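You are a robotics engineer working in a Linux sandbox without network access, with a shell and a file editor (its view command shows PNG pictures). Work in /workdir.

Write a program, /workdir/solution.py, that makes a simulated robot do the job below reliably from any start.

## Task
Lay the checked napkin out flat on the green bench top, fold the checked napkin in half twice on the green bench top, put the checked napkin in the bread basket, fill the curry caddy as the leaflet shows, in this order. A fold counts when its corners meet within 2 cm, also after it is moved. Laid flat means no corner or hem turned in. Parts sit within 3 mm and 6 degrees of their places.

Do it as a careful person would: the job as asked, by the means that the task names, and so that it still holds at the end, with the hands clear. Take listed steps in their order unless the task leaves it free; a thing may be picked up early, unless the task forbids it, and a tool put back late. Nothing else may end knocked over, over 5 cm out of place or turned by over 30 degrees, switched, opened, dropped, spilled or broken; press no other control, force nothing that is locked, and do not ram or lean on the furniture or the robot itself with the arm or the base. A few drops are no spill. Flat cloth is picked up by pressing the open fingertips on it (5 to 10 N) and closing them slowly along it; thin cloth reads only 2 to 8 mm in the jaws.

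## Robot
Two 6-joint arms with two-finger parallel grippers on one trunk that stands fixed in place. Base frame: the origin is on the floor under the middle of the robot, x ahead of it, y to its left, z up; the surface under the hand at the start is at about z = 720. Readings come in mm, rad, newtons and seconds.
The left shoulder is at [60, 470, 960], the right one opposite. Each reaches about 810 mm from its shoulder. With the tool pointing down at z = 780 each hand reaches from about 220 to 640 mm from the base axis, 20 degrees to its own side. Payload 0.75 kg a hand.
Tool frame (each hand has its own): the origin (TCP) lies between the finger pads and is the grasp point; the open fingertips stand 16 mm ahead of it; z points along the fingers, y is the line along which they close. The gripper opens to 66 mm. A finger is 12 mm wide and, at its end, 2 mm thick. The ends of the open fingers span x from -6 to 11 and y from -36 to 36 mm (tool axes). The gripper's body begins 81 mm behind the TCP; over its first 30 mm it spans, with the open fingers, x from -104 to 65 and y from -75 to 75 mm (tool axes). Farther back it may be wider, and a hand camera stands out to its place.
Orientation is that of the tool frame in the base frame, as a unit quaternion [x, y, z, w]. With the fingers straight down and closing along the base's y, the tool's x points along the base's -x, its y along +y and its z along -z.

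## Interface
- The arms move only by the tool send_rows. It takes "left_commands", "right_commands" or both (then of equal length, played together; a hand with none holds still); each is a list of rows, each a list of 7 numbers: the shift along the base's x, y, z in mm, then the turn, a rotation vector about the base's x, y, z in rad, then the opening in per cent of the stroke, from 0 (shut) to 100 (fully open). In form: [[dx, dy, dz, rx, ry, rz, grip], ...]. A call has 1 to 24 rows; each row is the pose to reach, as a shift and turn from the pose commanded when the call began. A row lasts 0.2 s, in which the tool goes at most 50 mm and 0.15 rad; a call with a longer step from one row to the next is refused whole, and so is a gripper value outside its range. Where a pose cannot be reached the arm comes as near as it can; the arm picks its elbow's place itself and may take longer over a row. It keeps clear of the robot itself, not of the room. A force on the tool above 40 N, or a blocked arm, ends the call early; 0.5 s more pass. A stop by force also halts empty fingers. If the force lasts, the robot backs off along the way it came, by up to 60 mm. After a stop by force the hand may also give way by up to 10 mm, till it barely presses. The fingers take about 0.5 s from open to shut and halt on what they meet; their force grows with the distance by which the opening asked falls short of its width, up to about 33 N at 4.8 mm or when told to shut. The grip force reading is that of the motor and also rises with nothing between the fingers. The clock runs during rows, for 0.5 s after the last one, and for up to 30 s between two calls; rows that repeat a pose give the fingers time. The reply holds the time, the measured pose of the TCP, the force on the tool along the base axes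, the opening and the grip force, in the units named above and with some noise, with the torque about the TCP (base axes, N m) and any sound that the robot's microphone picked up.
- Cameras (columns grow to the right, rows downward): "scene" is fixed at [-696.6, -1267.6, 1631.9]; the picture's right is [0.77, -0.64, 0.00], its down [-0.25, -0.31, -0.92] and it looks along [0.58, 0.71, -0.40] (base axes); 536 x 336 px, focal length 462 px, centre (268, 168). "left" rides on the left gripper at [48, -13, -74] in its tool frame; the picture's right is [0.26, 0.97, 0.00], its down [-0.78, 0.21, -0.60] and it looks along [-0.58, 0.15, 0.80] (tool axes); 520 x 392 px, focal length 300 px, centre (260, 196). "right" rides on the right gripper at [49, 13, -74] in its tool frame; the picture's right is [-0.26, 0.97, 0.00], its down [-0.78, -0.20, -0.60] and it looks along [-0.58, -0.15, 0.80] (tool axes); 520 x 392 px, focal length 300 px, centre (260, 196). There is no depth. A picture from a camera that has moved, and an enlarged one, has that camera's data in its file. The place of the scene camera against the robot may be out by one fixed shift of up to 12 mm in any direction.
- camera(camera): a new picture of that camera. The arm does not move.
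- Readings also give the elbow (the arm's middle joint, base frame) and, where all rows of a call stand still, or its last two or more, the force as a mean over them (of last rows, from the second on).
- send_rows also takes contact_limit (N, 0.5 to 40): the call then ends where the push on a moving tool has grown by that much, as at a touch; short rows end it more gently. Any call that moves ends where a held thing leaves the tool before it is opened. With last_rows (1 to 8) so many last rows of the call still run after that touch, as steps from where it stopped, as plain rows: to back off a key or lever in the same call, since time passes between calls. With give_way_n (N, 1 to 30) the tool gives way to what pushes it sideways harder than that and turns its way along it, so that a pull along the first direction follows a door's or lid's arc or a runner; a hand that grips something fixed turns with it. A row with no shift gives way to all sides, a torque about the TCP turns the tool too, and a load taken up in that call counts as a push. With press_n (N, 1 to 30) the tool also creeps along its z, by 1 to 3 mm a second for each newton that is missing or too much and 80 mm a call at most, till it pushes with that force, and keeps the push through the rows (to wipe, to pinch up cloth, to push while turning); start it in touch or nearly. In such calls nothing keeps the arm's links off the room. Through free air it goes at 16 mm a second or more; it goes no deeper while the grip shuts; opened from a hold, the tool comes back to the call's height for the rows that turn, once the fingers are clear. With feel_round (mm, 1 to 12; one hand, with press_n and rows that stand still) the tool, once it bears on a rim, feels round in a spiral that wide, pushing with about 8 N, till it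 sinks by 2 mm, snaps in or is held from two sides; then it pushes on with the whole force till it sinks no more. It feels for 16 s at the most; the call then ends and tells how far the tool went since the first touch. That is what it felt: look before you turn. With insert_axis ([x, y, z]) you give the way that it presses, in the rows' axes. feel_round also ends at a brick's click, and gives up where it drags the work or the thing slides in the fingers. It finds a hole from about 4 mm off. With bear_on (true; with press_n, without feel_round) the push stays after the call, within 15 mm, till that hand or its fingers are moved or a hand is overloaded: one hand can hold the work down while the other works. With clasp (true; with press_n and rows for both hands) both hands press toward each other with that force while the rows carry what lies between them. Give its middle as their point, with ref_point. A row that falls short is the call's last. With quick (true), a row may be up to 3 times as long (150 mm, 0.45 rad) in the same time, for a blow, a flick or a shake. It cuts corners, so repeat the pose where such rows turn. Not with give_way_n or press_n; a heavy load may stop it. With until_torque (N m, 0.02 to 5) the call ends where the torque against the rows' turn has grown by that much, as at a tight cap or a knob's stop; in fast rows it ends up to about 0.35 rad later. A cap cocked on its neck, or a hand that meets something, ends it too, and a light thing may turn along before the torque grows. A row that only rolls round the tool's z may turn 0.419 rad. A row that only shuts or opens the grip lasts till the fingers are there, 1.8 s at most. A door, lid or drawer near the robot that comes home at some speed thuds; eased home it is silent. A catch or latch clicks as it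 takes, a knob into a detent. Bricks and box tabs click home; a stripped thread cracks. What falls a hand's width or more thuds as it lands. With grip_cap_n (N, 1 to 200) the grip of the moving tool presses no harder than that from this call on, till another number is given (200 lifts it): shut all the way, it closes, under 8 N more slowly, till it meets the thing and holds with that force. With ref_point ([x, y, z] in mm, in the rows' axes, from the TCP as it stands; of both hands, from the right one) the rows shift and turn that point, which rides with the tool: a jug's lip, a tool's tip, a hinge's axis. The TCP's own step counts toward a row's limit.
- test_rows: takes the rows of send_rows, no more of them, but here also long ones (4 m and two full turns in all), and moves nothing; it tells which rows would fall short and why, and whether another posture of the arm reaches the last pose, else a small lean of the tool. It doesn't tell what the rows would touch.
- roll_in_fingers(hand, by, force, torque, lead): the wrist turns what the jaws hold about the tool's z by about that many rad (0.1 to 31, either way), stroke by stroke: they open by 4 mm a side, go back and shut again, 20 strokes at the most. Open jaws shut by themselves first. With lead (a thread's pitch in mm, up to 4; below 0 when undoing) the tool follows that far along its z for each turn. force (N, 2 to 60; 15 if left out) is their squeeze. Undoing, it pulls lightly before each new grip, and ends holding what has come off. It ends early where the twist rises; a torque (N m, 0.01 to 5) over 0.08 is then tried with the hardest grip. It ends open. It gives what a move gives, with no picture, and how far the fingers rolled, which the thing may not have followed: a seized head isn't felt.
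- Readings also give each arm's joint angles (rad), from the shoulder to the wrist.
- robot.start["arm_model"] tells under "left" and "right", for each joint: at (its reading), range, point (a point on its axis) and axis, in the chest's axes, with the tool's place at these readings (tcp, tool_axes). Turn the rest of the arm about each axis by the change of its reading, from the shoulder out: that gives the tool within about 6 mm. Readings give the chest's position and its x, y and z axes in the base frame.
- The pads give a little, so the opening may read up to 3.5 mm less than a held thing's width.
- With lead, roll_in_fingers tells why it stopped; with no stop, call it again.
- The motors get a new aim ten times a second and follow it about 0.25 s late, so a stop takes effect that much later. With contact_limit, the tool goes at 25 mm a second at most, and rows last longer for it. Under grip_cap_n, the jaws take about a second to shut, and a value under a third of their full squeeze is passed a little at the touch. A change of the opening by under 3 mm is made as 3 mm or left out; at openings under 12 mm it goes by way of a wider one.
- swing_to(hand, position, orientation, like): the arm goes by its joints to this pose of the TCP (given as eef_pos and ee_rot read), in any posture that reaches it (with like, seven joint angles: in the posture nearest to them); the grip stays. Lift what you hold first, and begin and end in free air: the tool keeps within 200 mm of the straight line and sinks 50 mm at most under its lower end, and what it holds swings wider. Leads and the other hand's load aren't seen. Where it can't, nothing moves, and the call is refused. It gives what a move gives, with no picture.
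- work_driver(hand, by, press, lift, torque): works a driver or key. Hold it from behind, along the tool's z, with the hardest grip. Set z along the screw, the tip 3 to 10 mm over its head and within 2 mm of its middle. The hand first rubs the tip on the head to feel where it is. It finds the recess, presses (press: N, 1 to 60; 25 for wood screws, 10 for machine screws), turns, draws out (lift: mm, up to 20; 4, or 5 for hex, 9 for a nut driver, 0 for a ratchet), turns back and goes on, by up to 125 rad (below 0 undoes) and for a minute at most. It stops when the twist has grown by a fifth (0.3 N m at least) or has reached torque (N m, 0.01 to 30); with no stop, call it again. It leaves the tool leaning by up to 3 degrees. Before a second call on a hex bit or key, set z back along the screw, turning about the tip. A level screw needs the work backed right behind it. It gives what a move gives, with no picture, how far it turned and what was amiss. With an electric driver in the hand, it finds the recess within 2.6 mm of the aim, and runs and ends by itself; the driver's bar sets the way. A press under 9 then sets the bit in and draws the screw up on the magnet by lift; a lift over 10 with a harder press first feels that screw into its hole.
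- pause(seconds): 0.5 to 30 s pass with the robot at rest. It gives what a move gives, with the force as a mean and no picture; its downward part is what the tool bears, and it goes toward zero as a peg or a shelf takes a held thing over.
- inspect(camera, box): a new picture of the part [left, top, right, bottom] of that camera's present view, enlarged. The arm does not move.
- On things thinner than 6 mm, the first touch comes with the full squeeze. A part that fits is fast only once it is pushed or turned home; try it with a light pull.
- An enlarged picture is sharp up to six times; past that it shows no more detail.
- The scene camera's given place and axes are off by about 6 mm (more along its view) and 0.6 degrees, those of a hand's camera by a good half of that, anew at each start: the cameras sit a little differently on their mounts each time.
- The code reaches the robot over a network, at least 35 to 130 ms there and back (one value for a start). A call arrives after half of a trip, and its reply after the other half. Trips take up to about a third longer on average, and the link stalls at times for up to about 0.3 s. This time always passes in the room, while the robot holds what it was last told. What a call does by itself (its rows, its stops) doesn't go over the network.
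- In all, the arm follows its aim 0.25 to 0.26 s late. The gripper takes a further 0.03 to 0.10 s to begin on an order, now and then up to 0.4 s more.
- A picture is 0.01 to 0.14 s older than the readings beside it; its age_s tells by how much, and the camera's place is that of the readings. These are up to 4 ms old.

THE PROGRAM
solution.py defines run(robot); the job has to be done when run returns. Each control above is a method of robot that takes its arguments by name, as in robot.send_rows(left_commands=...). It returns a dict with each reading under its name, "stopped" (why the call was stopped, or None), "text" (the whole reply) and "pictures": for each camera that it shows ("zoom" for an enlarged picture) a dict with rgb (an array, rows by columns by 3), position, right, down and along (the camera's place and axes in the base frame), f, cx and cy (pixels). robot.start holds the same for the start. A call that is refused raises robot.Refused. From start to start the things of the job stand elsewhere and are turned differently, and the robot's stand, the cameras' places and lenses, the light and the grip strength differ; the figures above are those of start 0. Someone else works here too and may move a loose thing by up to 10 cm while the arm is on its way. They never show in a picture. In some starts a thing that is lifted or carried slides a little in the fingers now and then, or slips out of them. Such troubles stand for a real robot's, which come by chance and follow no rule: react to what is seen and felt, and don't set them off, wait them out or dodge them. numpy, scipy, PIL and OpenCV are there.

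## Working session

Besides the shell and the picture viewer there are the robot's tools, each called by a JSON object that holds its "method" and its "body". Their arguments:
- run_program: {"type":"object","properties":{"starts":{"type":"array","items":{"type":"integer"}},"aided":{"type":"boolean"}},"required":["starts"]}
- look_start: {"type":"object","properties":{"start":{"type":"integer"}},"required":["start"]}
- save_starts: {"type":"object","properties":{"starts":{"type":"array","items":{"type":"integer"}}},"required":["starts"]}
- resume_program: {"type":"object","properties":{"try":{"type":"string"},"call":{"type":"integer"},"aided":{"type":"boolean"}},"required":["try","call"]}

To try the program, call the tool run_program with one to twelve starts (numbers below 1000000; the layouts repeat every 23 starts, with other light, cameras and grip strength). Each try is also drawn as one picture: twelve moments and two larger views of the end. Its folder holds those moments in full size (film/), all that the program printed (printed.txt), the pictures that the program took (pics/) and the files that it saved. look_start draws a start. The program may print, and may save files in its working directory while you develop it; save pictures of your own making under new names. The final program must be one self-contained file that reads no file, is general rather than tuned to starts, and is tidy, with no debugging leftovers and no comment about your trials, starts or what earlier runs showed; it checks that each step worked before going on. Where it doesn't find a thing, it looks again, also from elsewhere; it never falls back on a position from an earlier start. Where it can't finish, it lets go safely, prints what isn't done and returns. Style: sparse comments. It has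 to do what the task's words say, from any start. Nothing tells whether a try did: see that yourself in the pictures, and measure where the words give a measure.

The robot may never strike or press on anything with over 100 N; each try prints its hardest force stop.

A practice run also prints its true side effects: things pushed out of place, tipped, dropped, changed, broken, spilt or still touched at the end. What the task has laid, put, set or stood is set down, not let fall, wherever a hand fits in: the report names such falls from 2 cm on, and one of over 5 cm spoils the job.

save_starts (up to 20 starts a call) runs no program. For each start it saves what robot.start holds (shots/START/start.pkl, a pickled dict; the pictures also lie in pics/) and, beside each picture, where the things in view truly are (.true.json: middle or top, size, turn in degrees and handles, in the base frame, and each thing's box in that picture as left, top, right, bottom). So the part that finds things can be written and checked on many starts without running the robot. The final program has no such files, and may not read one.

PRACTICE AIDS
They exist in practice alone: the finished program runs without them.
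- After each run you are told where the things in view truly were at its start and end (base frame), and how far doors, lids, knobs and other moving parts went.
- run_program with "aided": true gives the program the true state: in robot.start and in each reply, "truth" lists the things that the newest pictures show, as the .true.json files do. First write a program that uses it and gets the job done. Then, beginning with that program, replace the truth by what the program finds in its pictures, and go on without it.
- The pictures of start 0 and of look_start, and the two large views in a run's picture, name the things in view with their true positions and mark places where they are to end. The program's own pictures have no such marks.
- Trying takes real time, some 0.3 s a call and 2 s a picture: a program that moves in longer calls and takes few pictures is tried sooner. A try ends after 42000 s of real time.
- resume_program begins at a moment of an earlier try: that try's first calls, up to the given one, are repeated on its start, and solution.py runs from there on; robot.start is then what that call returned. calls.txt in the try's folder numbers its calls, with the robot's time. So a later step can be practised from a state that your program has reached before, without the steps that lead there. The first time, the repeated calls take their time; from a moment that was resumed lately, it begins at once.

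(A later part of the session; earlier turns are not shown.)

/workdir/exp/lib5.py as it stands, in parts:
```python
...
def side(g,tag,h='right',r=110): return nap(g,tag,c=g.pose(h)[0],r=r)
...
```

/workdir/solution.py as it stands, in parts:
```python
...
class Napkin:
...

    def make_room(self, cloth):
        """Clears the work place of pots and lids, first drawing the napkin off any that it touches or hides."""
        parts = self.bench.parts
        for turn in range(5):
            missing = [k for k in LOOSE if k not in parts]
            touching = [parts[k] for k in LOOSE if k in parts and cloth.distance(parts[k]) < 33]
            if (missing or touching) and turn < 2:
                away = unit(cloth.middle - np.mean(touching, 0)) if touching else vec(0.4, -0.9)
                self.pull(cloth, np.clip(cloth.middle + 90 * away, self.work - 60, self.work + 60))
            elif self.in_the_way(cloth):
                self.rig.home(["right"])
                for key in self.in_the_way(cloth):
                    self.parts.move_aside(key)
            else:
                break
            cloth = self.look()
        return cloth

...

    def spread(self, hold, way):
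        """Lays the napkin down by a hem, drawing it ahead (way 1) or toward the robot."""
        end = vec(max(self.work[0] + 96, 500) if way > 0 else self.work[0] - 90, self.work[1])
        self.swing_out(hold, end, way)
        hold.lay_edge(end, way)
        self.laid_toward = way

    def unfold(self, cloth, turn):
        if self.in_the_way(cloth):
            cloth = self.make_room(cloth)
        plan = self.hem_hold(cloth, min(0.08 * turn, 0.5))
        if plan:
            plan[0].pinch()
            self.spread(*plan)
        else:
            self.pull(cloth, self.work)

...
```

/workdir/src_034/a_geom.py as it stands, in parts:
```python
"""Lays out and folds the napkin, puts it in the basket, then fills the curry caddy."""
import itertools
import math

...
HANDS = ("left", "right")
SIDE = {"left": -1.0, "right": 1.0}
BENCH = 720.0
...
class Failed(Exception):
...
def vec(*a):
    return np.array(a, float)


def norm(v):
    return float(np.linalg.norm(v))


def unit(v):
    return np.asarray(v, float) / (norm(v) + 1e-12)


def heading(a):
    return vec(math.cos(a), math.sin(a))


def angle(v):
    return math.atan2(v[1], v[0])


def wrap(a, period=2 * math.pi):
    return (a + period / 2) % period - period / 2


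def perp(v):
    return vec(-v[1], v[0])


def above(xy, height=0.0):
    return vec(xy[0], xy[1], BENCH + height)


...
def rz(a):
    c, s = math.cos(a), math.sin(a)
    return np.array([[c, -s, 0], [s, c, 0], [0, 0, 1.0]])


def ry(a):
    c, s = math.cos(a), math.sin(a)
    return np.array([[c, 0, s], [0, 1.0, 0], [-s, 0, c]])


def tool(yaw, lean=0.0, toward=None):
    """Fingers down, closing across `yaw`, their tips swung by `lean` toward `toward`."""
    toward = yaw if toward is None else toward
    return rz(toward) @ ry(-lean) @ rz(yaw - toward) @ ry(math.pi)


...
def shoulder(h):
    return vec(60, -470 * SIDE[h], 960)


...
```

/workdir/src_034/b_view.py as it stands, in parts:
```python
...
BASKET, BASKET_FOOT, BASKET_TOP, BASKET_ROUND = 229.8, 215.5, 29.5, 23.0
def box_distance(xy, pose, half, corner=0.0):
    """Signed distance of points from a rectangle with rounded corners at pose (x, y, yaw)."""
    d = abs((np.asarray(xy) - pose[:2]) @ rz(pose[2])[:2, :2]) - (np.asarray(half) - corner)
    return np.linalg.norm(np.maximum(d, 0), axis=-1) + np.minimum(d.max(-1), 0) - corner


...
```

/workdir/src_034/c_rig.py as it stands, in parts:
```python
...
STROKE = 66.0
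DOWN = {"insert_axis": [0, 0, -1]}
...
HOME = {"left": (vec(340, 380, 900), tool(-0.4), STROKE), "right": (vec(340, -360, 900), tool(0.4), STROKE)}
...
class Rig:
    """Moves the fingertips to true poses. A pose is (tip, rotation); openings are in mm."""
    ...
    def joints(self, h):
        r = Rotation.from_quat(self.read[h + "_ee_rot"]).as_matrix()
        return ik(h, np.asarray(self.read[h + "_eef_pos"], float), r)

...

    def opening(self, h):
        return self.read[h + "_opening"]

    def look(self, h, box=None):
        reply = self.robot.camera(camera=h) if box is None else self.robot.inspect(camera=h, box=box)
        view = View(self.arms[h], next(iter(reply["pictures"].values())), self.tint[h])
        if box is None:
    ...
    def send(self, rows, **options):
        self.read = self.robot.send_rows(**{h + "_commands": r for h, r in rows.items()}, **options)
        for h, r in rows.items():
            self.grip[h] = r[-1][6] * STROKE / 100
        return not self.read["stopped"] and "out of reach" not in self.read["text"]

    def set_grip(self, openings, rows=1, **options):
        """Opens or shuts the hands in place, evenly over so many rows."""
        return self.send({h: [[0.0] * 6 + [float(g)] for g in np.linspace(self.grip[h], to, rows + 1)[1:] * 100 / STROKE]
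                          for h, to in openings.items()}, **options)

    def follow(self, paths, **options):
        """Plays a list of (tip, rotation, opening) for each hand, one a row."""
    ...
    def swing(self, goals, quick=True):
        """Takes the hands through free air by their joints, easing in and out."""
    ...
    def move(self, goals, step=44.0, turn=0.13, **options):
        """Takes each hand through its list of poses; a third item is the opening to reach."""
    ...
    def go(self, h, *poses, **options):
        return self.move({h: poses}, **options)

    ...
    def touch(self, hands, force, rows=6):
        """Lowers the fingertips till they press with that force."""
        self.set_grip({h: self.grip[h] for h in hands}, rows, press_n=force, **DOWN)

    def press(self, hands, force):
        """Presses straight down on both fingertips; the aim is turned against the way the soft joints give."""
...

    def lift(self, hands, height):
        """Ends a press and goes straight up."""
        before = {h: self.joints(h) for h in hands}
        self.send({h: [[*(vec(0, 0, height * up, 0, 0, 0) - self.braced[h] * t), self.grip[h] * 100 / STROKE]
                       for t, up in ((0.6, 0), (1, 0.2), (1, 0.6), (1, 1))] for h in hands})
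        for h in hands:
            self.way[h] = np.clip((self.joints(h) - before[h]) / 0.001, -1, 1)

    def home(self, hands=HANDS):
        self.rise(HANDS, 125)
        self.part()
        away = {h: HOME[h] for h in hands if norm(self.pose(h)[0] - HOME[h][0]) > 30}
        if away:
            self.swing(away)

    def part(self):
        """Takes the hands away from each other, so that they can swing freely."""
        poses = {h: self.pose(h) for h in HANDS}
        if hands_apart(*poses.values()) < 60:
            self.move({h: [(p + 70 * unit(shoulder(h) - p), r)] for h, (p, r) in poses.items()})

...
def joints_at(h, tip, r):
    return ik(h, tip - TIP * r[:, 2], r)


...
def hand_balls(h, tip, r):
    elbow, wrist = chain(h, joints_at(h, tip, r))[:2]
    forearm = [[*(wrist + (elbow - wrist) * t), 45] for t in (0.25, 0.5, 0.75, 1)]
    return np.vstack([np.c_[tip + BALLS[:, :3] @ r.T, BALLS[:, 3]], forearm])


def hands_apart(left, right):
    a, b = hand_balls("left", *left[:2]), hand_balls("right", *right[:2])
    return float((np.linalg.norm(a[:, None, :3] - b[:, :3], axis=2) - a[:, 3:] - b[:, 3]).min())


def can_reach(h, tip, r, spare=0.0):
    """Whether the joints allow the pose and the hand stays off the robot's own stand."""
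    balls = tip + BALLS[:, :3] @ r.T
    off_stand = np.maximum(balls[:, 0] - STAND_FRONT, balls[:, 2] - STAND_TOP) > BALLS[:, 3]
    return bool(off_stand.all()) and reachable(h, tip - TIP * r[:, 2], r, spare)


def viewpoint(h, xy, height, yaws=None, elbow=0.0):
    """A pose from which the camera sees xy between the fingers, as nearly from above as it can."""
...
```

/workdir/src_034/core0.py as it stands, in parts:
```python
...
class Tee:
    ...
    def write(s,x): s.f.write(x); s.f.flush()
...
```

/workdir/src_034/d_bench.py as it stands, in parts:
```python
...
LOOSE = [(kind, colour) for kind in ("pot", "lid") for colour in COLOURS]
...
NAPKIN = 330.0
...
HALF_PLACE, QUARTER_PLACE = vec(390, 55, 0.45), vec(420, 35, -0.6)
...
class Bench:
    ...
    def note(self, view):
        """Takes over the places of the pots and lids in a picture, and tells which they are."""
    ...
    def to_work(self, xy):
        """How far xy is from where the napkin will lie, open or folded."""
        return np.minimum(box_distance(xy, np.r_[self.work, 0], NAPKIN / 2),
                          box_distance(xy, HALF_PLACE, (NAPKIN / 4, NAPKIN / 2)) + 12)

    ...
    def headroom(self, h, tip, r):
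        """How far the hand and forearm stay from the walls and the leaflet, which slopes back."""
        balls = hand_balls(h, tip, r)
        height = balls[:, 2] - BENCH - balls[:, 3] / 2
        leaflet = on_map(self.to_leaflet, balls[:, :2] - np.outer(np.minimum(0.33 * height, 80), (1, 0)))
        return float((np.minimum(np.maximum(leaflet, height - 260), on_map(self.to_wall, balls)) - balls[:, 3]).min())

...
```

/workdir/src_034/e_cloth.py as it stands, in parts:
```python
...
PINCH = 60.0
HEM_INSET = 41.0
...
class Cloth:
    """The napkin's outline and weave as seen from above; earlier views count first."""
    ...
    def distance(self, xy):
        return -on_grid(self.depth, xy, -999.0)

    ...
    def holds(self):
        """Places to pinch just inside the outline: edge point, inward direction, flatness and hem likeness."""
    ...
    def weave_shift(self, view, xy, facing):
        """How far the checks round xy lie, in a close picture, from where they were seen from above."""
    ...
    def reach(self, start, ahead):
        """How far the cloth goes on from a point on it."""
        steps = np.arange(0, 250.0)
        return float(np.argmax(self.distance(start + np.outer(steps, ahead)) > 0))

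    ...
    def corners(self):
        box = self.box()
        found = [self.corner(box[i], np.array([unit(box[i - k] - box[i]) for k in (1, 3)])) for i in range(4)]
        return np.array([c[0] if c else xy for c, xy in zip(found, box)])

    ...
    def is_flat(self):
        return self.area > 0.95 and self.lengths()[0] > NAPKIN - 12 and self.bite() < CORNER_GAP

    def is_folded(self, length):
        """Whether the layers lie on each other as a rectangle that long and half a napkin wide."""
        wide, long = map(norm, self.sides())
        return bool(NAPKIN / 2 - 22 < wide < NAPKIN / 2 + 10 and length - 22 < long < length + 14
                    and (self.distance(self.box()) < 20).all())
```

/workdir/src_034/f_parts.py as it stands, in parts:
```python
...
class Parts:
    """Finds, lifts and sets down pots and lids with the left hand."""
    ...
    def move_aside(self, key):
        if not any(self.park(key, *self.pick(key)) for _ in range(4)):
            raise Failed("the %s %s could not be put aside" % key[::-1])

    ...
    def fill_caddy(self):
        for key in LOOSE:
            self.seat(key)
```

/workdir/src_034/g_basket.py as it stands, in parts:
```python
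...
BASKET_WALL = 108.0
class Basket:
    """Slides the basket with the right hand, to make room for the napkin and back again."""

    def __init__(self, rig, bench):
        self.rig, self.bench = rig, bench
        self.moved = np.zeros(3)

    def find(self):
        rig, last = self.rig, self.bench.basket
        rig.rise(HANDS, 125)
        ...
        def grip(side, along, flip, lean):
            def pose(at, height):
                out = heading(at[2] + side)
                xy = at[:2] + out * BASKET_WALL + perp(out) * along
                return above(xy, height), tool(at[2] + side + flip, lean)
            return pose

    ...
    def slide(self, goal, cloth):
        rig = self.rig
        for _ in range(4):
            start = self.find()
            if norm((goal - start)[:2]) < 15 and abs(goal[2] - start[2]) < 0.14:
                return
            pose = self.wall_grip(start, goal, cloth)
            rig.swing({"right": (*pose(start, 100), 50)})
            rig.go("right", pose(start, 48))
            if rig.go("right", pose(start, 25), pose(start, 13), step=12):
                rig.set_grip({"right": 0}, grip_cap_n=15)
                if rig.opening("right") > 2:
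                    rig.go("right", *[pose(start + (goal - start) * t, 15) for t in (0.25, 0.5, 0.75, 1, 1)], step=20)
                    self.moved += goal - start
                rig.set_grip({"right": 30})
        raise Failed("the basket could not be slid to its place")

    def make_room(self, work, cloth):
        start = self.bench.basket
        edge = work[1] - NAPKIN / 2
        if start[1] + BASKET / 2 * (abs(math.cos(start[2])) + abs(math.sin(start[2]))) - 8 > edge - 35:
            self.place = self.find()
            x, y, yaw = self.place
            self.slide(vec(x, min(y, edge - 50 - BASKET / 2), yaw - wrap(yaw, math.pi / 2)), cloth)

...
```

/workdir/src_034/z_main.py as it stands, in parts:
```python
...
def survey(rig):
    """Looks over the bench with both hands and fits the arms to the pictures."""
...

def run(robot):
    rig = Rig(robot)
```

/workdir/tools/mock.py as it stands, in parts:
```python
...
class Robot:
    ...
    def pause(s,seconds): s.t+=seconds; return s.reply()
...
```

View /workdir/view/a.png

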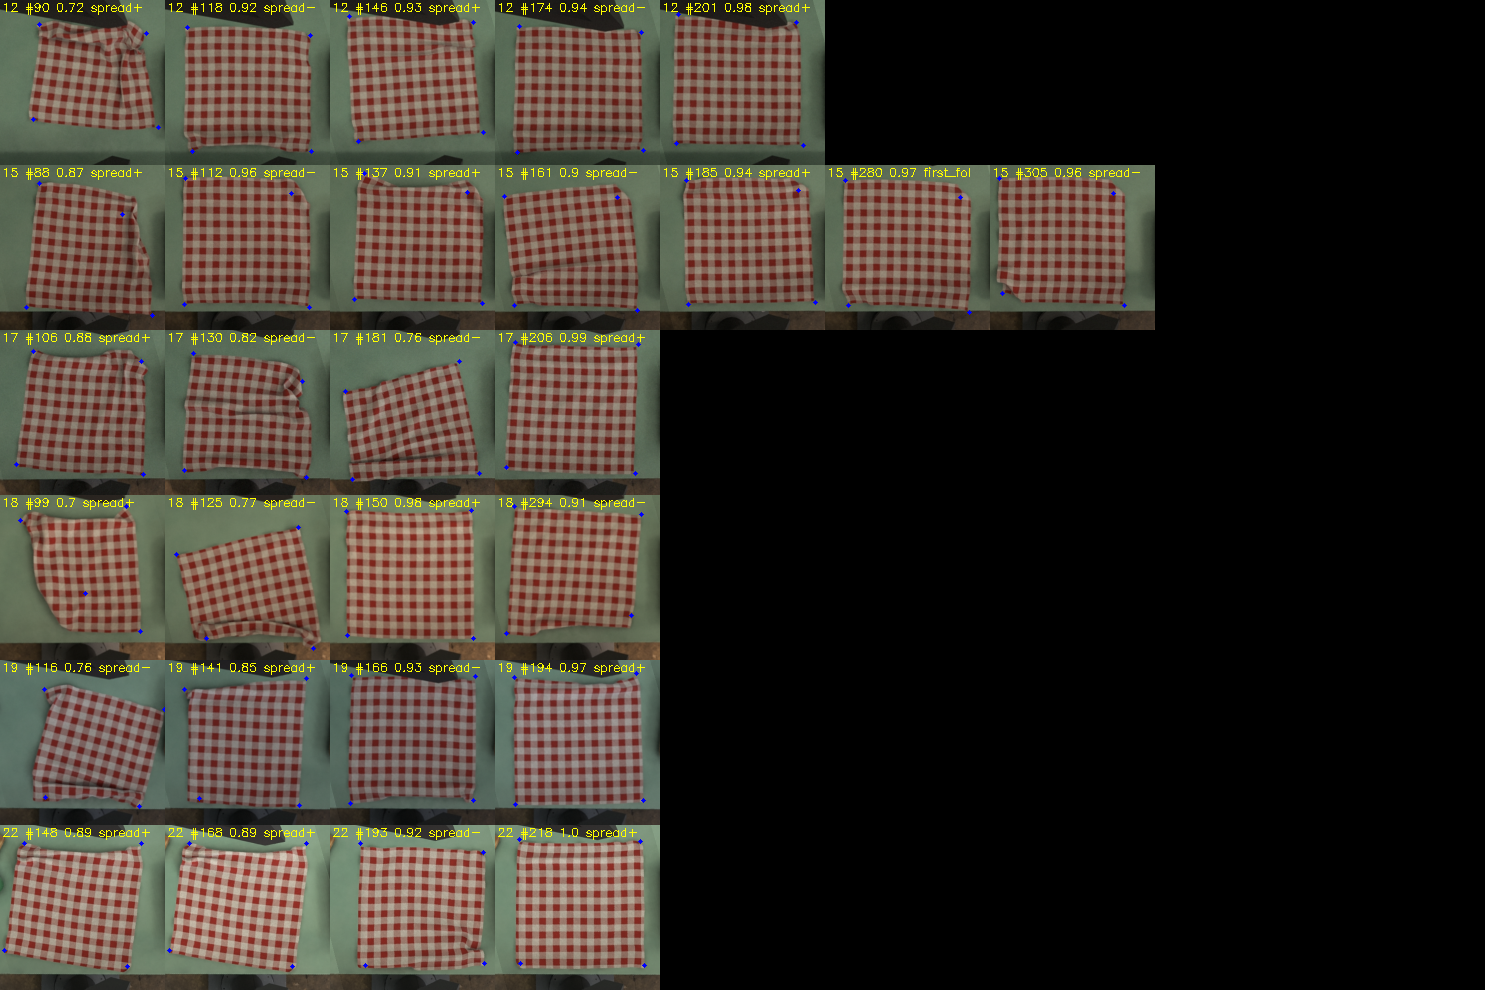

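```bash
cd /workdir; cp -r src src_040; python3 - <<'E'
import re
p='src/c_rig.py'; s=open(p).read()
old=s[s.index('    def lift(self, hands, height):'):s.index('    def home(self, hands=HANDS):')]
new='''    def ease(self, hands, steps, **options):
        """Ends a press by steps of (share of it taken back, rise, opening)."""
        before = {h: self.joints(h) for h in hands}
        done = self.send({h: [[*(vec(0, 0, rise, 0, 0, 0) - self.braced[h] * t), opening * 100 / STROKE]
                              for t, rise, opening in steps] for h in hands}, **options)
        for h in hands:
            self.way[h] = np.clip((self.joints(h) - before[h]) / 0.001, -1, 1)
            self.braced[h] = np.zeros(6)
        return done

    def lift(self, hands, height):
        self.ease(hands, [(t, height * up, self.grip[hands[0]]) for t, up in ((0.6, 0), (1, 0.2), (1, 0.6), (1, 1))])

    def let_go(self):
        """Lowers what the hands still hold till it bears on something, and opens them."""
        holding = [h for h in HANDS if self.grip[h] < 10 and self.opening(h) > 0.7]
        if holding:
            self.move({h: [(above(p, min(p[2] - BENCH, 90)), r)] for h in holding for p, r in [self.pose(h)]}, step=30)
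            self.touch(holding, 3, 24)
        self.set_grip({h: STROKE for h in HANDS})

'''
s=s.replace(old,new)
s=s.replace('''    def opening(self, h):
        return self.read[h + "_opening"]
''','''    def opening(self, h):
        return self.read[h + "_opening"]

    def time(self):
        return self.read["time_s"]
''')
open(p,'w').write(s)

p='src/g_basket.py'; s=open(p).read()
s=s.replace('''"""Slides the basket with the right hand, to make room for the napkin and back again."""''','''"""Finds the basket and slides it with the right hand, to make room for the napkin."""''')
s=s.replace("        self.moved = np.zeros(3)\n","").replace("                    self.moved += goal - start\n","")
s=s[:s.index('    def make_room(self, work, cloth):')]+'''    def make_room(self, cloth):
        """Stands the basket square beside the work place."""
        x, y, yaw = self.find()
        limit, skew = self.bench.work[1] - NAPKIN / 2 - 50 - BASKET / 2, wrap(yaw, math.pi / 2)
        if y > limit + 20 or abs(skew) > 0.2 or not 350 < x < 560:
            self.slide(vec(np.clip(x, 375, 535), min(y, limit), yaw - skew), cloth)
'''
s=s.replace('''        for _ in range(4):
            start = self.find()
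            if norm((goal - start)[:2]) < 15 and abs(goal[2] - start[2]) < 0.14:
                return
            pose''','''        for _ in range(4):
            start = self.bench.basket
            pose''')
s=s.replace('''                rig.set_grip({"right": 30})
''','''                rig.set_grip({"right": 30})
            miss = goal - self.find()
            if norm(miss[:2]) < 15 and abs(miss[2]) < 0.14:
                return
''')
open(p,'w').write(s)
E
cat > src/h_napkin.py <<'E'


# ---------------------------------------------------------------- holding the napkin

# how much cloth stands in the jaws on each side of a pinch
RIDGE = 21.0
WIDE, NARROW = 288.0, 110.0
LEANS = sorted(np.arange(-0.3, 0.56, 0.05), key=abs)
# a row each: how far the press is taken back, the rise and the opening
PINCHING = ((0, 0, 49), (0, 0, 38), (0, 0, 27), (0.6, 0, 27), (1, 5, 27), (1, 11, 27), (1, 11, 14), (1, 11, 0))
# a row each: how far the hands are short of their goal, their height and their tilt
SPREAD_FLING = ((55, 337, 0), (123, 304, -0.2), (242, 289, -0.4), (242, 349, -0.4), (181, 284, -0.3), (198, 150, -0.1),
                (75, 114, 0.25), (65, 62, 0.4))
SPREAD_LANDING = ((28, 34, 0.6), (40, 12, 0.54), (0, 6, 0))
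FOLD_FLING = ((31, 189, -0.15), (158, 173, -0.3), (151, 186, -0.3), (139, 58, -0.25), (71, 88, -0.25), (60, 56, -0.25))
FOLD_LANDING = ((45, 42, -0.3), (20, 26, -0.35), (0, 12, -0.4))


class Slipped(Exception):
    """The cloth is not in the jaws of the hold given."""


def side_by_side(middle, facing, gap):
    return {h: (middle - SIDE[h] * perp(heading(facing)) * gap / 2, facing) for h in HANDS}


def between(left, right):
    """The middle, facing and gap of a pair of points."""
    return (left + right) / 2, angle(-perp(left - right)), norm(left - right)


def handy(h, tip, r, spare=0.0):
    """Whether a pose is in reach without turning the wrist over, with the hand's body off the bench."""
    return (can_reach(h, tip, r, spare) and abs(joints_at(h, tip, r)[3]) < 1.6
            and hand_balls(h, tip, r)[:9, 2].min() > BENCH + 42)


class Hold:
    """One hand or both, set to pinch at their spots (xy, facing) and from then on moved as one.

    The jaws close along `facing`. Tilt swings the tips that way, lean swings them toward the other hand,
    and a hand that is `turned` has its camera on the inner side."""

    def __init__(self, rig, spots, turned=()):
        self.rig, self.spots, self.turned = rig, spots, turned
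        self.hands = list(spots)
        self.floor = {h: 0.0 for h in spots}
        self.leans = self.leans_for(spots)
        first, last = spots[self.hands[0]], spots[self.hands[-1]]
        self.middle, self.facing, self.gap = between(first[0], last[0]) if len(spots) == 2 else (*first, 0.0)

    def pose(self, h, xy, facing, height, lean, tilt=0.0):
        inward = SIDE[h] * math.pi / 2
        r = rz(facing) @ ry(-tilt) @ tool(inward + math.pi * (h in self.turned), lean, inward)
        return above(xy, height + self.floor[h] + 7 * abs(math.sin(lean))), r

    def leans_for(self, *places):
        """The least leans at which the hands reach their spots at all these places and stay clear of each other."""
        def fits(h, lean):
            return all(handy(h, *self.pose(h, *spots[h], z, lean), 0.05) for spots in places for z in (0, 70))

        leans = {h: next((a for a in LEANS if fits(h, a)), None) for h in self.hands}
        if None in leans.values():
            return None
        while len(leans) == 2 and hands_apart(*[self.pose(h, *places[0][h], 0, leans[h]) for h in HANDS]) < 20:
            free = [h for h in HANDS if leans[h] < 0.53 - 0.1 * (h in self.turned) and fits(h, leans[h] + 0.05)]
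            if not free:
                return None
            leans[min(free, key=leans.get)] += 0.05
        return leans

    def poses(self, middle, height, facing=0.0, tilt=0.0):
        """The hands' poses at a stop, tilted or leant otherwise where they would not reach it."""
        changes = sorted(itertools.product(np.arange(-0.8, 0.81, 0.05), np.arange(0, 0.6, 0.1)),
                         key=lambda c: abs(c[0] - tilt) + 2 * c[1])
        spots, out = side_by_side(middle, facing, self.gap), {}
        for h, lean in self.leans.items():
            poses = (self.pose(h, *spots[h], height, lean + more, a) for a, more in [(tilt, 0)] + changes)
            out[h] = next((p for p in poses if handy(h, *p, 0.03)), self.pose(h, *spots[h], height, lean))
        return out

    def holding(self):
        return [h for h in self.hands if self.rig.opening(h) > 0.7]

    def check(self):
        if self.holding() != self.hands:
            raise Slipped(self)

    def carry(self, *stops, **options):
        """Goes through stops of (middle, height, facing, tilt)."""
        poses = [self.poses(*stop) for stop in stops]
        self.middle, _, self.facing = (*stops[-1], 0.0)[:3]
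        self.rig.move({h: [p[h] for p in poses] for h in self.hands}, **options)
        self.check()

    def span(self):
        return norm(self.rig.pose("left")[0] - self.rig.pose("right")[0])

    def stretch(self, stop, most):
        """Draws the hands apart till the cloth between them is taut."""
        self.gap += 8
        self.carry(stop)
        if self.span() > self.gap - 6 and self.gap < most:
            self.gap = most
            self.carry(stop, step=5, contact_limit=5)
        self.gap = self.span()

    def touch_down(self, force, cloth=None, opening=PINCH):
        """Presses the fingertips on their spots; on a smooth cloth they aim by its checks."""
        rig, spots = self.rig, dict(self.spots)
        if not self.leans:
            raise Failed("the napkin is out of reach")

        def at(h, height, apart=0.0):
            xy, facing = spots[h]
            return (*self.pose(h, xy + unit(xy - self.middle) * apart, facing, height, self.leans[h]), opening)

        ready = {h: at(h, 110, 45) if can_reach(h, *at(h, 110, 45)[:2]) else at(h, 90) for h in spots}
        ready.update({h: HOME[h] for h in HANDS if h not in spots})
        if not rig.swing(ready):
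            rig.home()
            rig.swing(ready)
        rig.move({h: [at(h, 60), at(h, 35)] for h in spots})
        if cloth:
            spots = {h: (xy + cloth.weave_shift(rig.look(h), xy, facing), facing) for h, (xy, facing) in spots.items()}
            rig.move({h: [at(h, 26)] for h in spots})
        rig.move({h: [at(h, z) for z in (17, 8, 4)] for h in spots})
        rig.press(self.hands, force)
        for h in spots:
            self.floor[h] = np.clip(rig.pose(h)[0][2] - at(h, 2)[0][2], -7, 7)

    def pinch(self, cloth=None, force=12):
        """Draws up a ridge between the fingertips. They shut on it off the bench, so that no more cloth is crushed in."""
        self.touch_down(force, cloth)
        if not self.rig.ease(self.hands, PINCHING, grip_cap_n=200):
            self.rig.set_grip({h: 0 for h in self.hands})
        self.rig.lift(self.hands, 25)
        self.check()

    def squeeze(self):
        """Takes an edge: the finger on the cloth stays where it is, and the one ahead comes in along the bench."""
        rig, back = self.rig, -heading(self.facing)
        self.touch_down(12)
        rows = [[*(back * (PINCH - w) / 2), 0, 0, 0, 0, w * 100 / STROKE] for w in (*np.linspace(PINCH, 14, 7)[1:], 0)]
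        if not rig.send({h: rows for h in self.hands}, grip_cap_n=200):
            rig.set_grip({h: 0 for h in self.hands}, press_n=12, **DOWN)
        self.middle = self.middle + back * PINCH / 2
        rig.lift(self.hands, 42)
        self.check()

    def fling(self, end, facing, way, path, landing):
        """Swings the hanging cloth out and comes down while it trails, so that its free end cannot fold under."""
        stops = [(end - way * heading(facing) * d, z, facing, way * tilt) for d, z, tilt in path + landing]
        self.carry(stops[0], step=24)
        self.rig.robot.pause(seconds=1.5)
        poses = [self.poses(*stop) for stop in stops[1:len(path)]]
        self.rig.follow({h: [(*p[h], 0) for p in poses] for h in self.hands}, quick=True)
        self.check()
        self.carry(*stops[len(path):], step=19)

    def iron(self, way):
        """Opens the hands on the bench with the rear finger staying, which lays the ridge out."""
        steps = ((7, 14), (14.5, 26), (22, 38), (30, 50), (36, 56), (42, 56))
        self.rig.press(self.hands, 10)
        self.rig.send({h: [[way * d, 0, 0, 0, 0, 0, w * 100 / STROKE] for d, w in steps] for h in self.hands})
        self.rig.lift(self.hands, 100)

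    def topple(self):
        """Opens the jaws a little and tips the ridge over ahead as they leave."""
        self.rig.set_grip({h: 22 for h in self.hands})
        away = self.poses(self.middle + 12 * heading(self.facing), 36, self.facing, -0.3), self.poses(self.middle, 105, self.facing)
        self.rig.move({h: [p[h] for p in away] for h in self.hands}, step=22)

    def slide(self, middle, facing):
        """Presses the shut fingertips on the cloth and draws it, taut, to a new place."""
        stops = [side_by_side(self.middle + (middle - self.middle) * t, self.facing + (facing - self.facing) * t, self.gap + 6 * t)
                 for t in np.linspace(0.1, 1, 10)]
        self.leans = self.leans_for(self.spots, stops[-1])
        self.touch_down(9, opening=0)
        self.rig.send({h: [[*(s[h][0] - self.spots[h][0]), 0, 0, 0, s[h][1] - self.facing, 0] for s in stops] for h in HANDS})
        self.rig.lift(HANDS, 100)


# ---------------------------------------------------------------- the napkin's part of the job

PATIENCE = 1800.0


class Napkin:
    def __init__(self, rig, bench, parts, basket):
        self.rig, self.bench, self.parts, self.basket = rig, bench, parts, basket
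        self.work = bench.work
        self.chance = np.random.default_rng(0)
        self.steps_done = 0
        self.laid_toward, self.widest, self.stalled = 0, 0.0, 0

    def look(self):
        """Sees the napkin from above, from more than one place if a finger hides part of it."""
        rig, bench = self.rig, self.bench
        rig.rise(HANDS, 100)
        rig.part()
        views, cloth = [], None
        for shift in ((0, 0), (0, 200), (0, -150), (-120, 0)):
            aim = self.work + shift if cloth is None or not cloth.found else cloth.middle + 0.6 * (cloth.hidden - cloth.middle)
            aim = np.clip(aim, self.work - (120, 200), self.work + (120, 220))
            goals = {"left": viewpoint("left", aim, 560, (1.6, 1.3), 0.85), "right": HOME["right"]}
            if not rig.swing(goals):
                rig.swing(goals, quick=False)
            whole = rig.look("left")
            bench.note(whole)
            views += [rig.look("left", [70, 65, 410, 321]), whole]
            cloth = Cloth(views, bench)
            if cloth.found and cloth.hidden is None:
                break
        if not cloth.found:
            raise Failed("the napkin was not found")
        bench.cloth = cloth
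        return cloth

    def drop(self):
        """Lowers whatever cloth the hands still hold and lets it go."""
        rig = self.rig
        holding = [h for h in HANDS if rig.grip[h] < 10 and rig.opening(h) > 0.7]
        if holding:
            rig.move({h: [(above(p, 12 if box_distance(p[:2], self.bench.basket, BASKET / 2) > 30 else 42), r)]
                      for h in holding for p, r in [rig.pose(h)]}, step=30)
        rig.set_grip({h: max(rig.grip[h], 45) for h in HANDS})

    def has_room(self, hold):
        """Whether the hands reach their spots and stay off the walls, the leaflet and the basket's rim."""
        bench = self.bench
        return bool(hold.leans) and all(
            bench.headroom(h, *hold.pose(h, xy, facing, 0, hold.leans[h])) > 8
            and abs(box_distance(xy + np.outer((-36, 0, 36), heading(facing)), bench.basket, BASKET_WALL)).min() > 18
            for h, (xy, facing) in hold.spots.items())

    def one_hand(self, spots, facings):
        """A hold for one hand at the first of these spots where there is room."""
        for xy, facing in zip(spots[:60], facings):
            for h in sorted(HANDS, key=lambda h: norm(shoulder(h)[:2] - xy)):
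                hold = Hold(self.rig, {h: (xy, wrap(facing, math.pi))})
                if self.has_room(hold):
                    return hold
        return None

    def middle_hold(self, cloth, toward):
        deep = np.minimum(cloth.depth, 50)[cloth.mask] - 0.1 * np.linalg.norm(cloth.points - toward, axis=1)
        hold = self.one_hand(cloth.points[np.argsort(-deep)[::25]], itertools.cycle((0, 0.7, -0.7)))
        if not hold:
            raise Failed("the napkin is out of reach")
        return hold

    # ------------------------------------------------------------ making room

    def in_the_way(self, cloth):
        parts = self.bench.parts
        return [k for k in LOOSE if k in parts and (self.bench.to_work(parts[k]) < 65 or cloth.distance(parts[k]) < 45)]

    def pull(self, cloth, goal):
        """Draws the napkin along the bench by its middle."""
        hold = self.middle_hold(cloth, goal)
        hold.pinch()
        hold.carry((hold.middle + goal - cloth.middle, 35, hold.facing), step=25)
        self.drop()

    def make_room(self, cloth):
        """Clears the work place of pots and lids, first drawing the napkin off any that it touches or hides."""
        parts = self.bench.parts
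        for turn in range(5):
            missing = [k for k in LOOSE if k not in parts]
            touching = [parts[k] for k in LOOSE if k in parts and cloth.distance(parts[k]) < 33]
            if (missing or touching) and turn < 2:
                away = unit(cloth.middle - np.mean(touching, 0)) if touching else vec(0.4, -0.9)
                self.pull(cloth, np.clip(cloth.middle + 90 * away, self.work - 60, self.work + 60))
            elif self.in_the_way(cloth):
                self.rig.home(["right"])
                for key in self.in_the_way(cloth):
                    self.parts.move_aside(key)
            else:
                break
            cloth = self.look()
        return cloth

    # ------------------------------------------------------------ laying it flat

    def hem_hold(self, cloth, whim, widest):
        """A hold to lift the napkin by, far apart on one hem with little cloth outside it, and that hem's side."""
        edge, inward, flat, hem = cloth.holds()
        spot = edge + HEM_INSET * inward
        i, j = [k.ravel() for k in np.indices((len(edge),) * 2)]
        line = spot[i] - spot[j]
        gap = np.linalg.norm(line, axis=1)
        keep = (gap > 115) & (gap < widest) & (line[:, 1] > -0.4 * gap)
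        i, j, gap, ahead = i[keep], j[keep], gap[keep], line[keep, ::-1] * vec(1, -1) / gap[keep, None]
        square = [(inward[k] * ahead).sum(1) for k in (i, j)]
        keep = (square[0] * square[1] > 0) & (np.minimum(abs(square[0]), abs(square[1])) > 0.45)
        i, j, gap, ahead, out = i[keep], j[keep], gap[keep], ahead[keep], -np.sign(square[0][keep])
        points = cloth.points[::1 + len(cloth.points) // 250]
        outside = ((points @ ahead.T - (spot[i] * ahead).sum(1)) * out > HEM_INSET + 6).mean(0)
        worth = (0.3 + hem + 0.2 * flat) * np.exp(whim * np.cos(np.arctan2(*inward.T) + self.chance.uniform(0, 7)))
        score = gap ** 1.5 * np.sqrt(worth[i] * worth[j] * abs(square[0] * square[1])[keep]) * (1 - 3 * outside)
        # the edge that hung lowest is the likeliest to be a true hem
        score *= 1 - 0.7 * (ahead[:, 0] * out * self.laid_toward > 0.7)
        failed = set()
        for k in np.argsort(-score):
            spots = {h: (spot[n], angle(-inward[n] * out[k])) for h, n in zip(HANDS, (i[k], j[k]))}
            tried = [("left", i[k], out[k]), ("right", j[k], out[k]), (i[k] // 3, j[k] // 3)]
            if score[k] < 0 or len(failed) > 400:
                break
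            if failed.intersection(tried):
                continue
            alone = [t for t in tried[:2] if not self.has_room(Hold(self.rig, {t[0]: spots[t[0]]}))]
            hold = None if alone else Hold(self.rig, spots)
            if hold and self.has_room(hold):
                return hold, out[k]
            failed.update(alone or tried[2:])
        return None

    def end_hold(self, cloth):
        """A hold for one hand at a part of the napkin that stands out, and that part's side."""
        edge, inward, _, hem = cloth.holds()
        order = np.argsort(-np.linalg.norm(edge - cloth.middle, axis=1) - 40 * hem - self.chance.uniform(0, 40, len(edge)))
        hold = self.one_hand((edge + HEM_INSET * inward)[order], np.arctan2(*inward[order].T[::-1]))
        hold = hold or self.middle_hold(cloth, self.work)
        return hold, math.copysign(1, (hold.middle - cloth.middle) @ heading(hold.facing))

    def spread(self, hold, way):
        """Lifts the napkin till it hangs taut and lays it down, drawing it ahead (way 1) or toward the robot."""
        end = vec(max(self.work[0] + 96, 500) if way > 0 else self.work[0] - 90, self.work[1])
        if len(hold.hands) == 1:
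            end[1] = -80 * SIDE[hold.hands[0]]
        hang = vec(np.clip(end[0], 330, 420), end[1])
        hold.carry(*[(hold.middle + (hang - hold.middle) * t, z, hold.facing * (1 - t))
                     for t, z in ((0.12, 85), (0.35, 150), (0.7, 240), (0.9, 300), (1, 335))], step=36)
        if len(hold.hands) == 2:
            hold.stretch((hang, 335), 330)
        hold.leans = hold.leans_for(side_by_side(end + vec(42, 0) if way > 0 else hang, 0.0, hold.gap)) or hold.leans
        hold.fling(end, 0.0, way, SPREAD_FLING, SPREAD_LANDING)
        hold.iron(way)
        self.laid_toward = way

    def unfold(self, cloth):
        """Spreads the napkin once more; the longer that has not helped, the more the hold is varied."""
        self.stalled = 0 if cloth.area > self.widest + 0.05 else self.stalled + 1
        self.widest = max(self.widest, cloth.area)
        doubled = self.widest < 0.65
        if cloth.area < self.widest - 0.25:
            self.widest, self.stalled = cloth.area, 0
        widest = self.chance.uniform(140, 220) if doubled and self.stalled == 2 else 330
        plan = None if doubled and self.stalled > 3 else self.hem_hold(cloth, min(0.15 * self.stalled, 0.5), widest)
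        if not plan:
            plan, self.widest = self.end_hold(cloth), 0.0
        plan[0].pinch(cloth if cloth.area > 0.85 else None)
        self.spread(*plan)

    def save(self, hold):
        """After a slip, lays out what still hangs from one hand rather than letting it sink in a heap."""
        rig = self.rig
        for h in hold.holding():
            tip = rig.pose(h)[0]
            if tip[2] > BENCH + 140 and not hold.turned:
                other = HANDS[1 - HANDS.index(h)]
                rig.part()
                rig.swing({other: HOME[other]}, quick=False)
                hold.hands, hold.leans = [h], {h: hold.leans[h]}
                hold.middle, hold.gap = rig.pose(h)[0][:2], 0.0
                with contextlib.suppress(Slipped):
                    hold.carry((hold.middle, 335, hold.facing))
                    self.lay(hold, -1)
        self.drop()

    # ------------------------------------------------------------ folding and stowing

    def first_fold(self, cloth):
        """Lifts the middle line, so that the halves hang together, and lays them down with their fold ahead."""
        start, facing = cloth.corners().mean(0), wrap(cloth.turn(), math.pi / 2)
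        hold = Hold(self.rig, side_by_side(start, facing, WIDE))
        hold.pinch(cloth)
        hold.carry((start, 110, facing), (start, 190, facing), step=30)
        hold.stretch((start, 190, facing), WIDE + 12)
        hold.fling(vec(500, self.work[1]), 0.0, 1, FOLD_FLING, FOLD_LANDING)
        hold.topple()

    def second_fold(self, cloth):
        """Folds it across in the same way, toward the basket, after sliding it to where both hands can work."""
        start, facing = cloth.corners().mean(0), wrap(cloth.turn(), math.pi)
        hold = Hold(self.rig, side_by_side(start, facing, NARROW), ["left"])
        if not hold.leans or max(hold.leans.values()) > 0.42:
            across = wrap(facing + math.pi / 2, math.pi)
            Hold(self.rig, side_by_side(start, across, 230)).slide(HALF_PLACE[:2], HALF_PLACE[2])
            return
        hold.pinch(cloth, 14)
        end, turn = QUARTER_PLACE[:2], QUARTER_PLACE[2]
        hold.carry((start, 110, facing), (start, 180, facing), step=24)
        hold.carry(*[(start + (end - start) * t, 190, facing + (turn - facing) * t) for t in (0.25, 0.5, 0.75)], step=24, turn=0.09)
        hold.fling(end, turn, 1, FOLD_FLING, FOLD_LANDING)
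        hold.topple()

    def stow(self, cloth):
        """Takes the folded napkin by its second fold and draws it over the rim into the basket."""
        self.basket.make_room(cloth)
        facing = QUARTER_PLACE[2] + wrap(cloth.turn() - QUARTER_PLACE[2], math.pi / 2)
        ahead, middle = heading(facing), cloth.corners().mean(0)
        hold = Hold(self.rig, {"right": (middle + ahead * (cloth.reach(middle, ahead) - 16), facing)})
        centre, turn = self.bench.basket[:2], wrap(self.bench.basket[2], math.pi / 2) - math.pi / 2
        hold.squeeze()
        ahead = heading(turn)
        gate = centre - 190 * ahead
        hold.carry(((hold.middle + gate) / 2, 45, angle(gate - hold.middle), 0.3), step=16)
        hold.carry(*[(centre + d * ahead, z, turn, tilt) for d, z, tilt in
                     ((-190, 52, 0.3), (-130, 72, 0.3), (-60, 68, 0.3), (0, 46, 0.3), (28, 24, 0.2), (44, 12, 0))], step=16)
        self.rig.move({"right": [(*hold.poses(centre + d * ahead, z, turn)["right"], 36) for d, z in ((56, 12), (56, 105))]}, step=14)

    def is_stowed(self):
        basket = self.basket.find()
        cloth = Cloth([self.rig.look("right")], self.bench, height=9.0)
        return (cloth.found and cloth.is_folded(NAPKIN / 2)
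                and box_distance(cloth.outline, basket, BASKET / 2).max() < 3)

    def next_step(self):
        """Looks how the napkin lies and goes on from there; a spoilt fold is laid out flat again."""
        cloth = self.look()
        if not self.steps_done and not self.laid_toward:
            self.basket.make_room(cloth)
        if self.in_the_way(cloth) or not self.laid_toward:
            cloth = self.make_room(cloth)
        if cloth.is_flat():
            self.steps_done, self.widest = 1, 0.0
            self.first_fold(cloth)
        elif self.steps_done and cloth.is_folded(NAPKIN):
            self.steps_done = 2
            self.second_fold(cloth)
        elif self.steps_done > 1 and cloth.is_folded(NAPKIN / 2):
            self.steps_done = 3
            self.stow(cloth)
            self.steps_done += self.is_stowed()
        else:
            self.steps_done = 0
            self.unfold(cloth)

    def put_away(self):
        troubles = 0
        while self.steps_done < 4:
            if self.rig.time() > PATIENCE + 100 * self.steps_done:
                raise Failed("the napkin would not lie as it should")
            try:
                self.next_step()
            except Slipped as slip:
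                self.save(*slip.args)
            except (Failed, self.rig.robot.Refused):
                troubles += 1
                if troubles > 4:
                    raise
                self.rig.let_go()
                self.steps_done = 0
        self.bench.cloth = None
E
python3 - <<'E'
p='/workdir/src/h_napkin.py'; s=open(p).read()
old=s[s.index('    def spread(self, hold, way):'):s.index('    def unfold(self, cloth):')]
new='''    def laying_place(self, hold, way):
        """Where the hands end when they draw the napkin ahead (way 1) or toward the robot, and where it first hangs."""
        x = max(self.work[0] + 96, 500) if way > 0 else self.work[0] - 90
        y = self.work[1] if len(hold.hands) == 2 else -80 * SIDE[hold.hands[0]]
        return vec(x, y), vec(np.clip(x, 330, 420), y)

    def hang(self, hold, way):
        place = self.laying_place(hold, way)[1]
        hold.carry(*[(hold.middle + (place - hold.middle) * t, z, hold.facing * (1 - t))
                     for t, z in ((0.12, 85), (0.35, 150), (0.7, 240), (0.9, 300), (1, 335))], step=36)
        if len(hold.hands) == 2:
            hold.stretch((place, 335), 330)

    def lay(self, hold, way):
        end, place = self.laying_place(hold, way)
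        hold.leans = hold.leans_for(side_by_side(end + vec(42, 0) if way > 0 else place, 0.0, hold.gap)) or hold.leans
        hold.fling(end, 0.0, way, SPREAD_FLING, SPREAD_LANDING)
        hold.iron(way)
        self.laid_toward = way

'''
s=s.replace(old,new).replace("        self.spread(*plan)\n","        self.hang(*plan)\n        self.lay(*plan)\n")
open(p,'w').write(s)
p='/workdir/src/a_geom.py'; s=open(p).read()
s=s.replace("import itertools\n","import contextlib\nimport itertools\n"); open(p,'w').write(s)
p='/workdir/src/z_main.py'; s=open(p).read()
s=s[:s.index('def run(robot):')]+'''STEPS = ("laying the napkin flat", "the first fold", "the second fold", "putting the napkin in the basket", "filling the caddy")


def run(robot):
    rig, napkin = Rig(robot), None
    try:
        bench = survey(rig)
        parts = Parts(rig, bench)
        napkin = Napkin(rig, bench, parts, Basket(rig, bench))
        napkin.put_away()
        rig.home(["right"])
        parts.fill_caddy()
        print("The job is done.")
    except Exception as trouble:
        print("Stopped: %s. Not done: %s." % (trouble, ", ".join(STEPS[napkin.steps_done if napkin else 0:])))
        with contextlib.suppress(robot.Refused):
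            rig.let_go()
    with contextlib.suppress(robot.Refused):
        rig.home()
'''
open(p,'w').write(s)
E
./build.sh
```

```text
1798 solution.py
```

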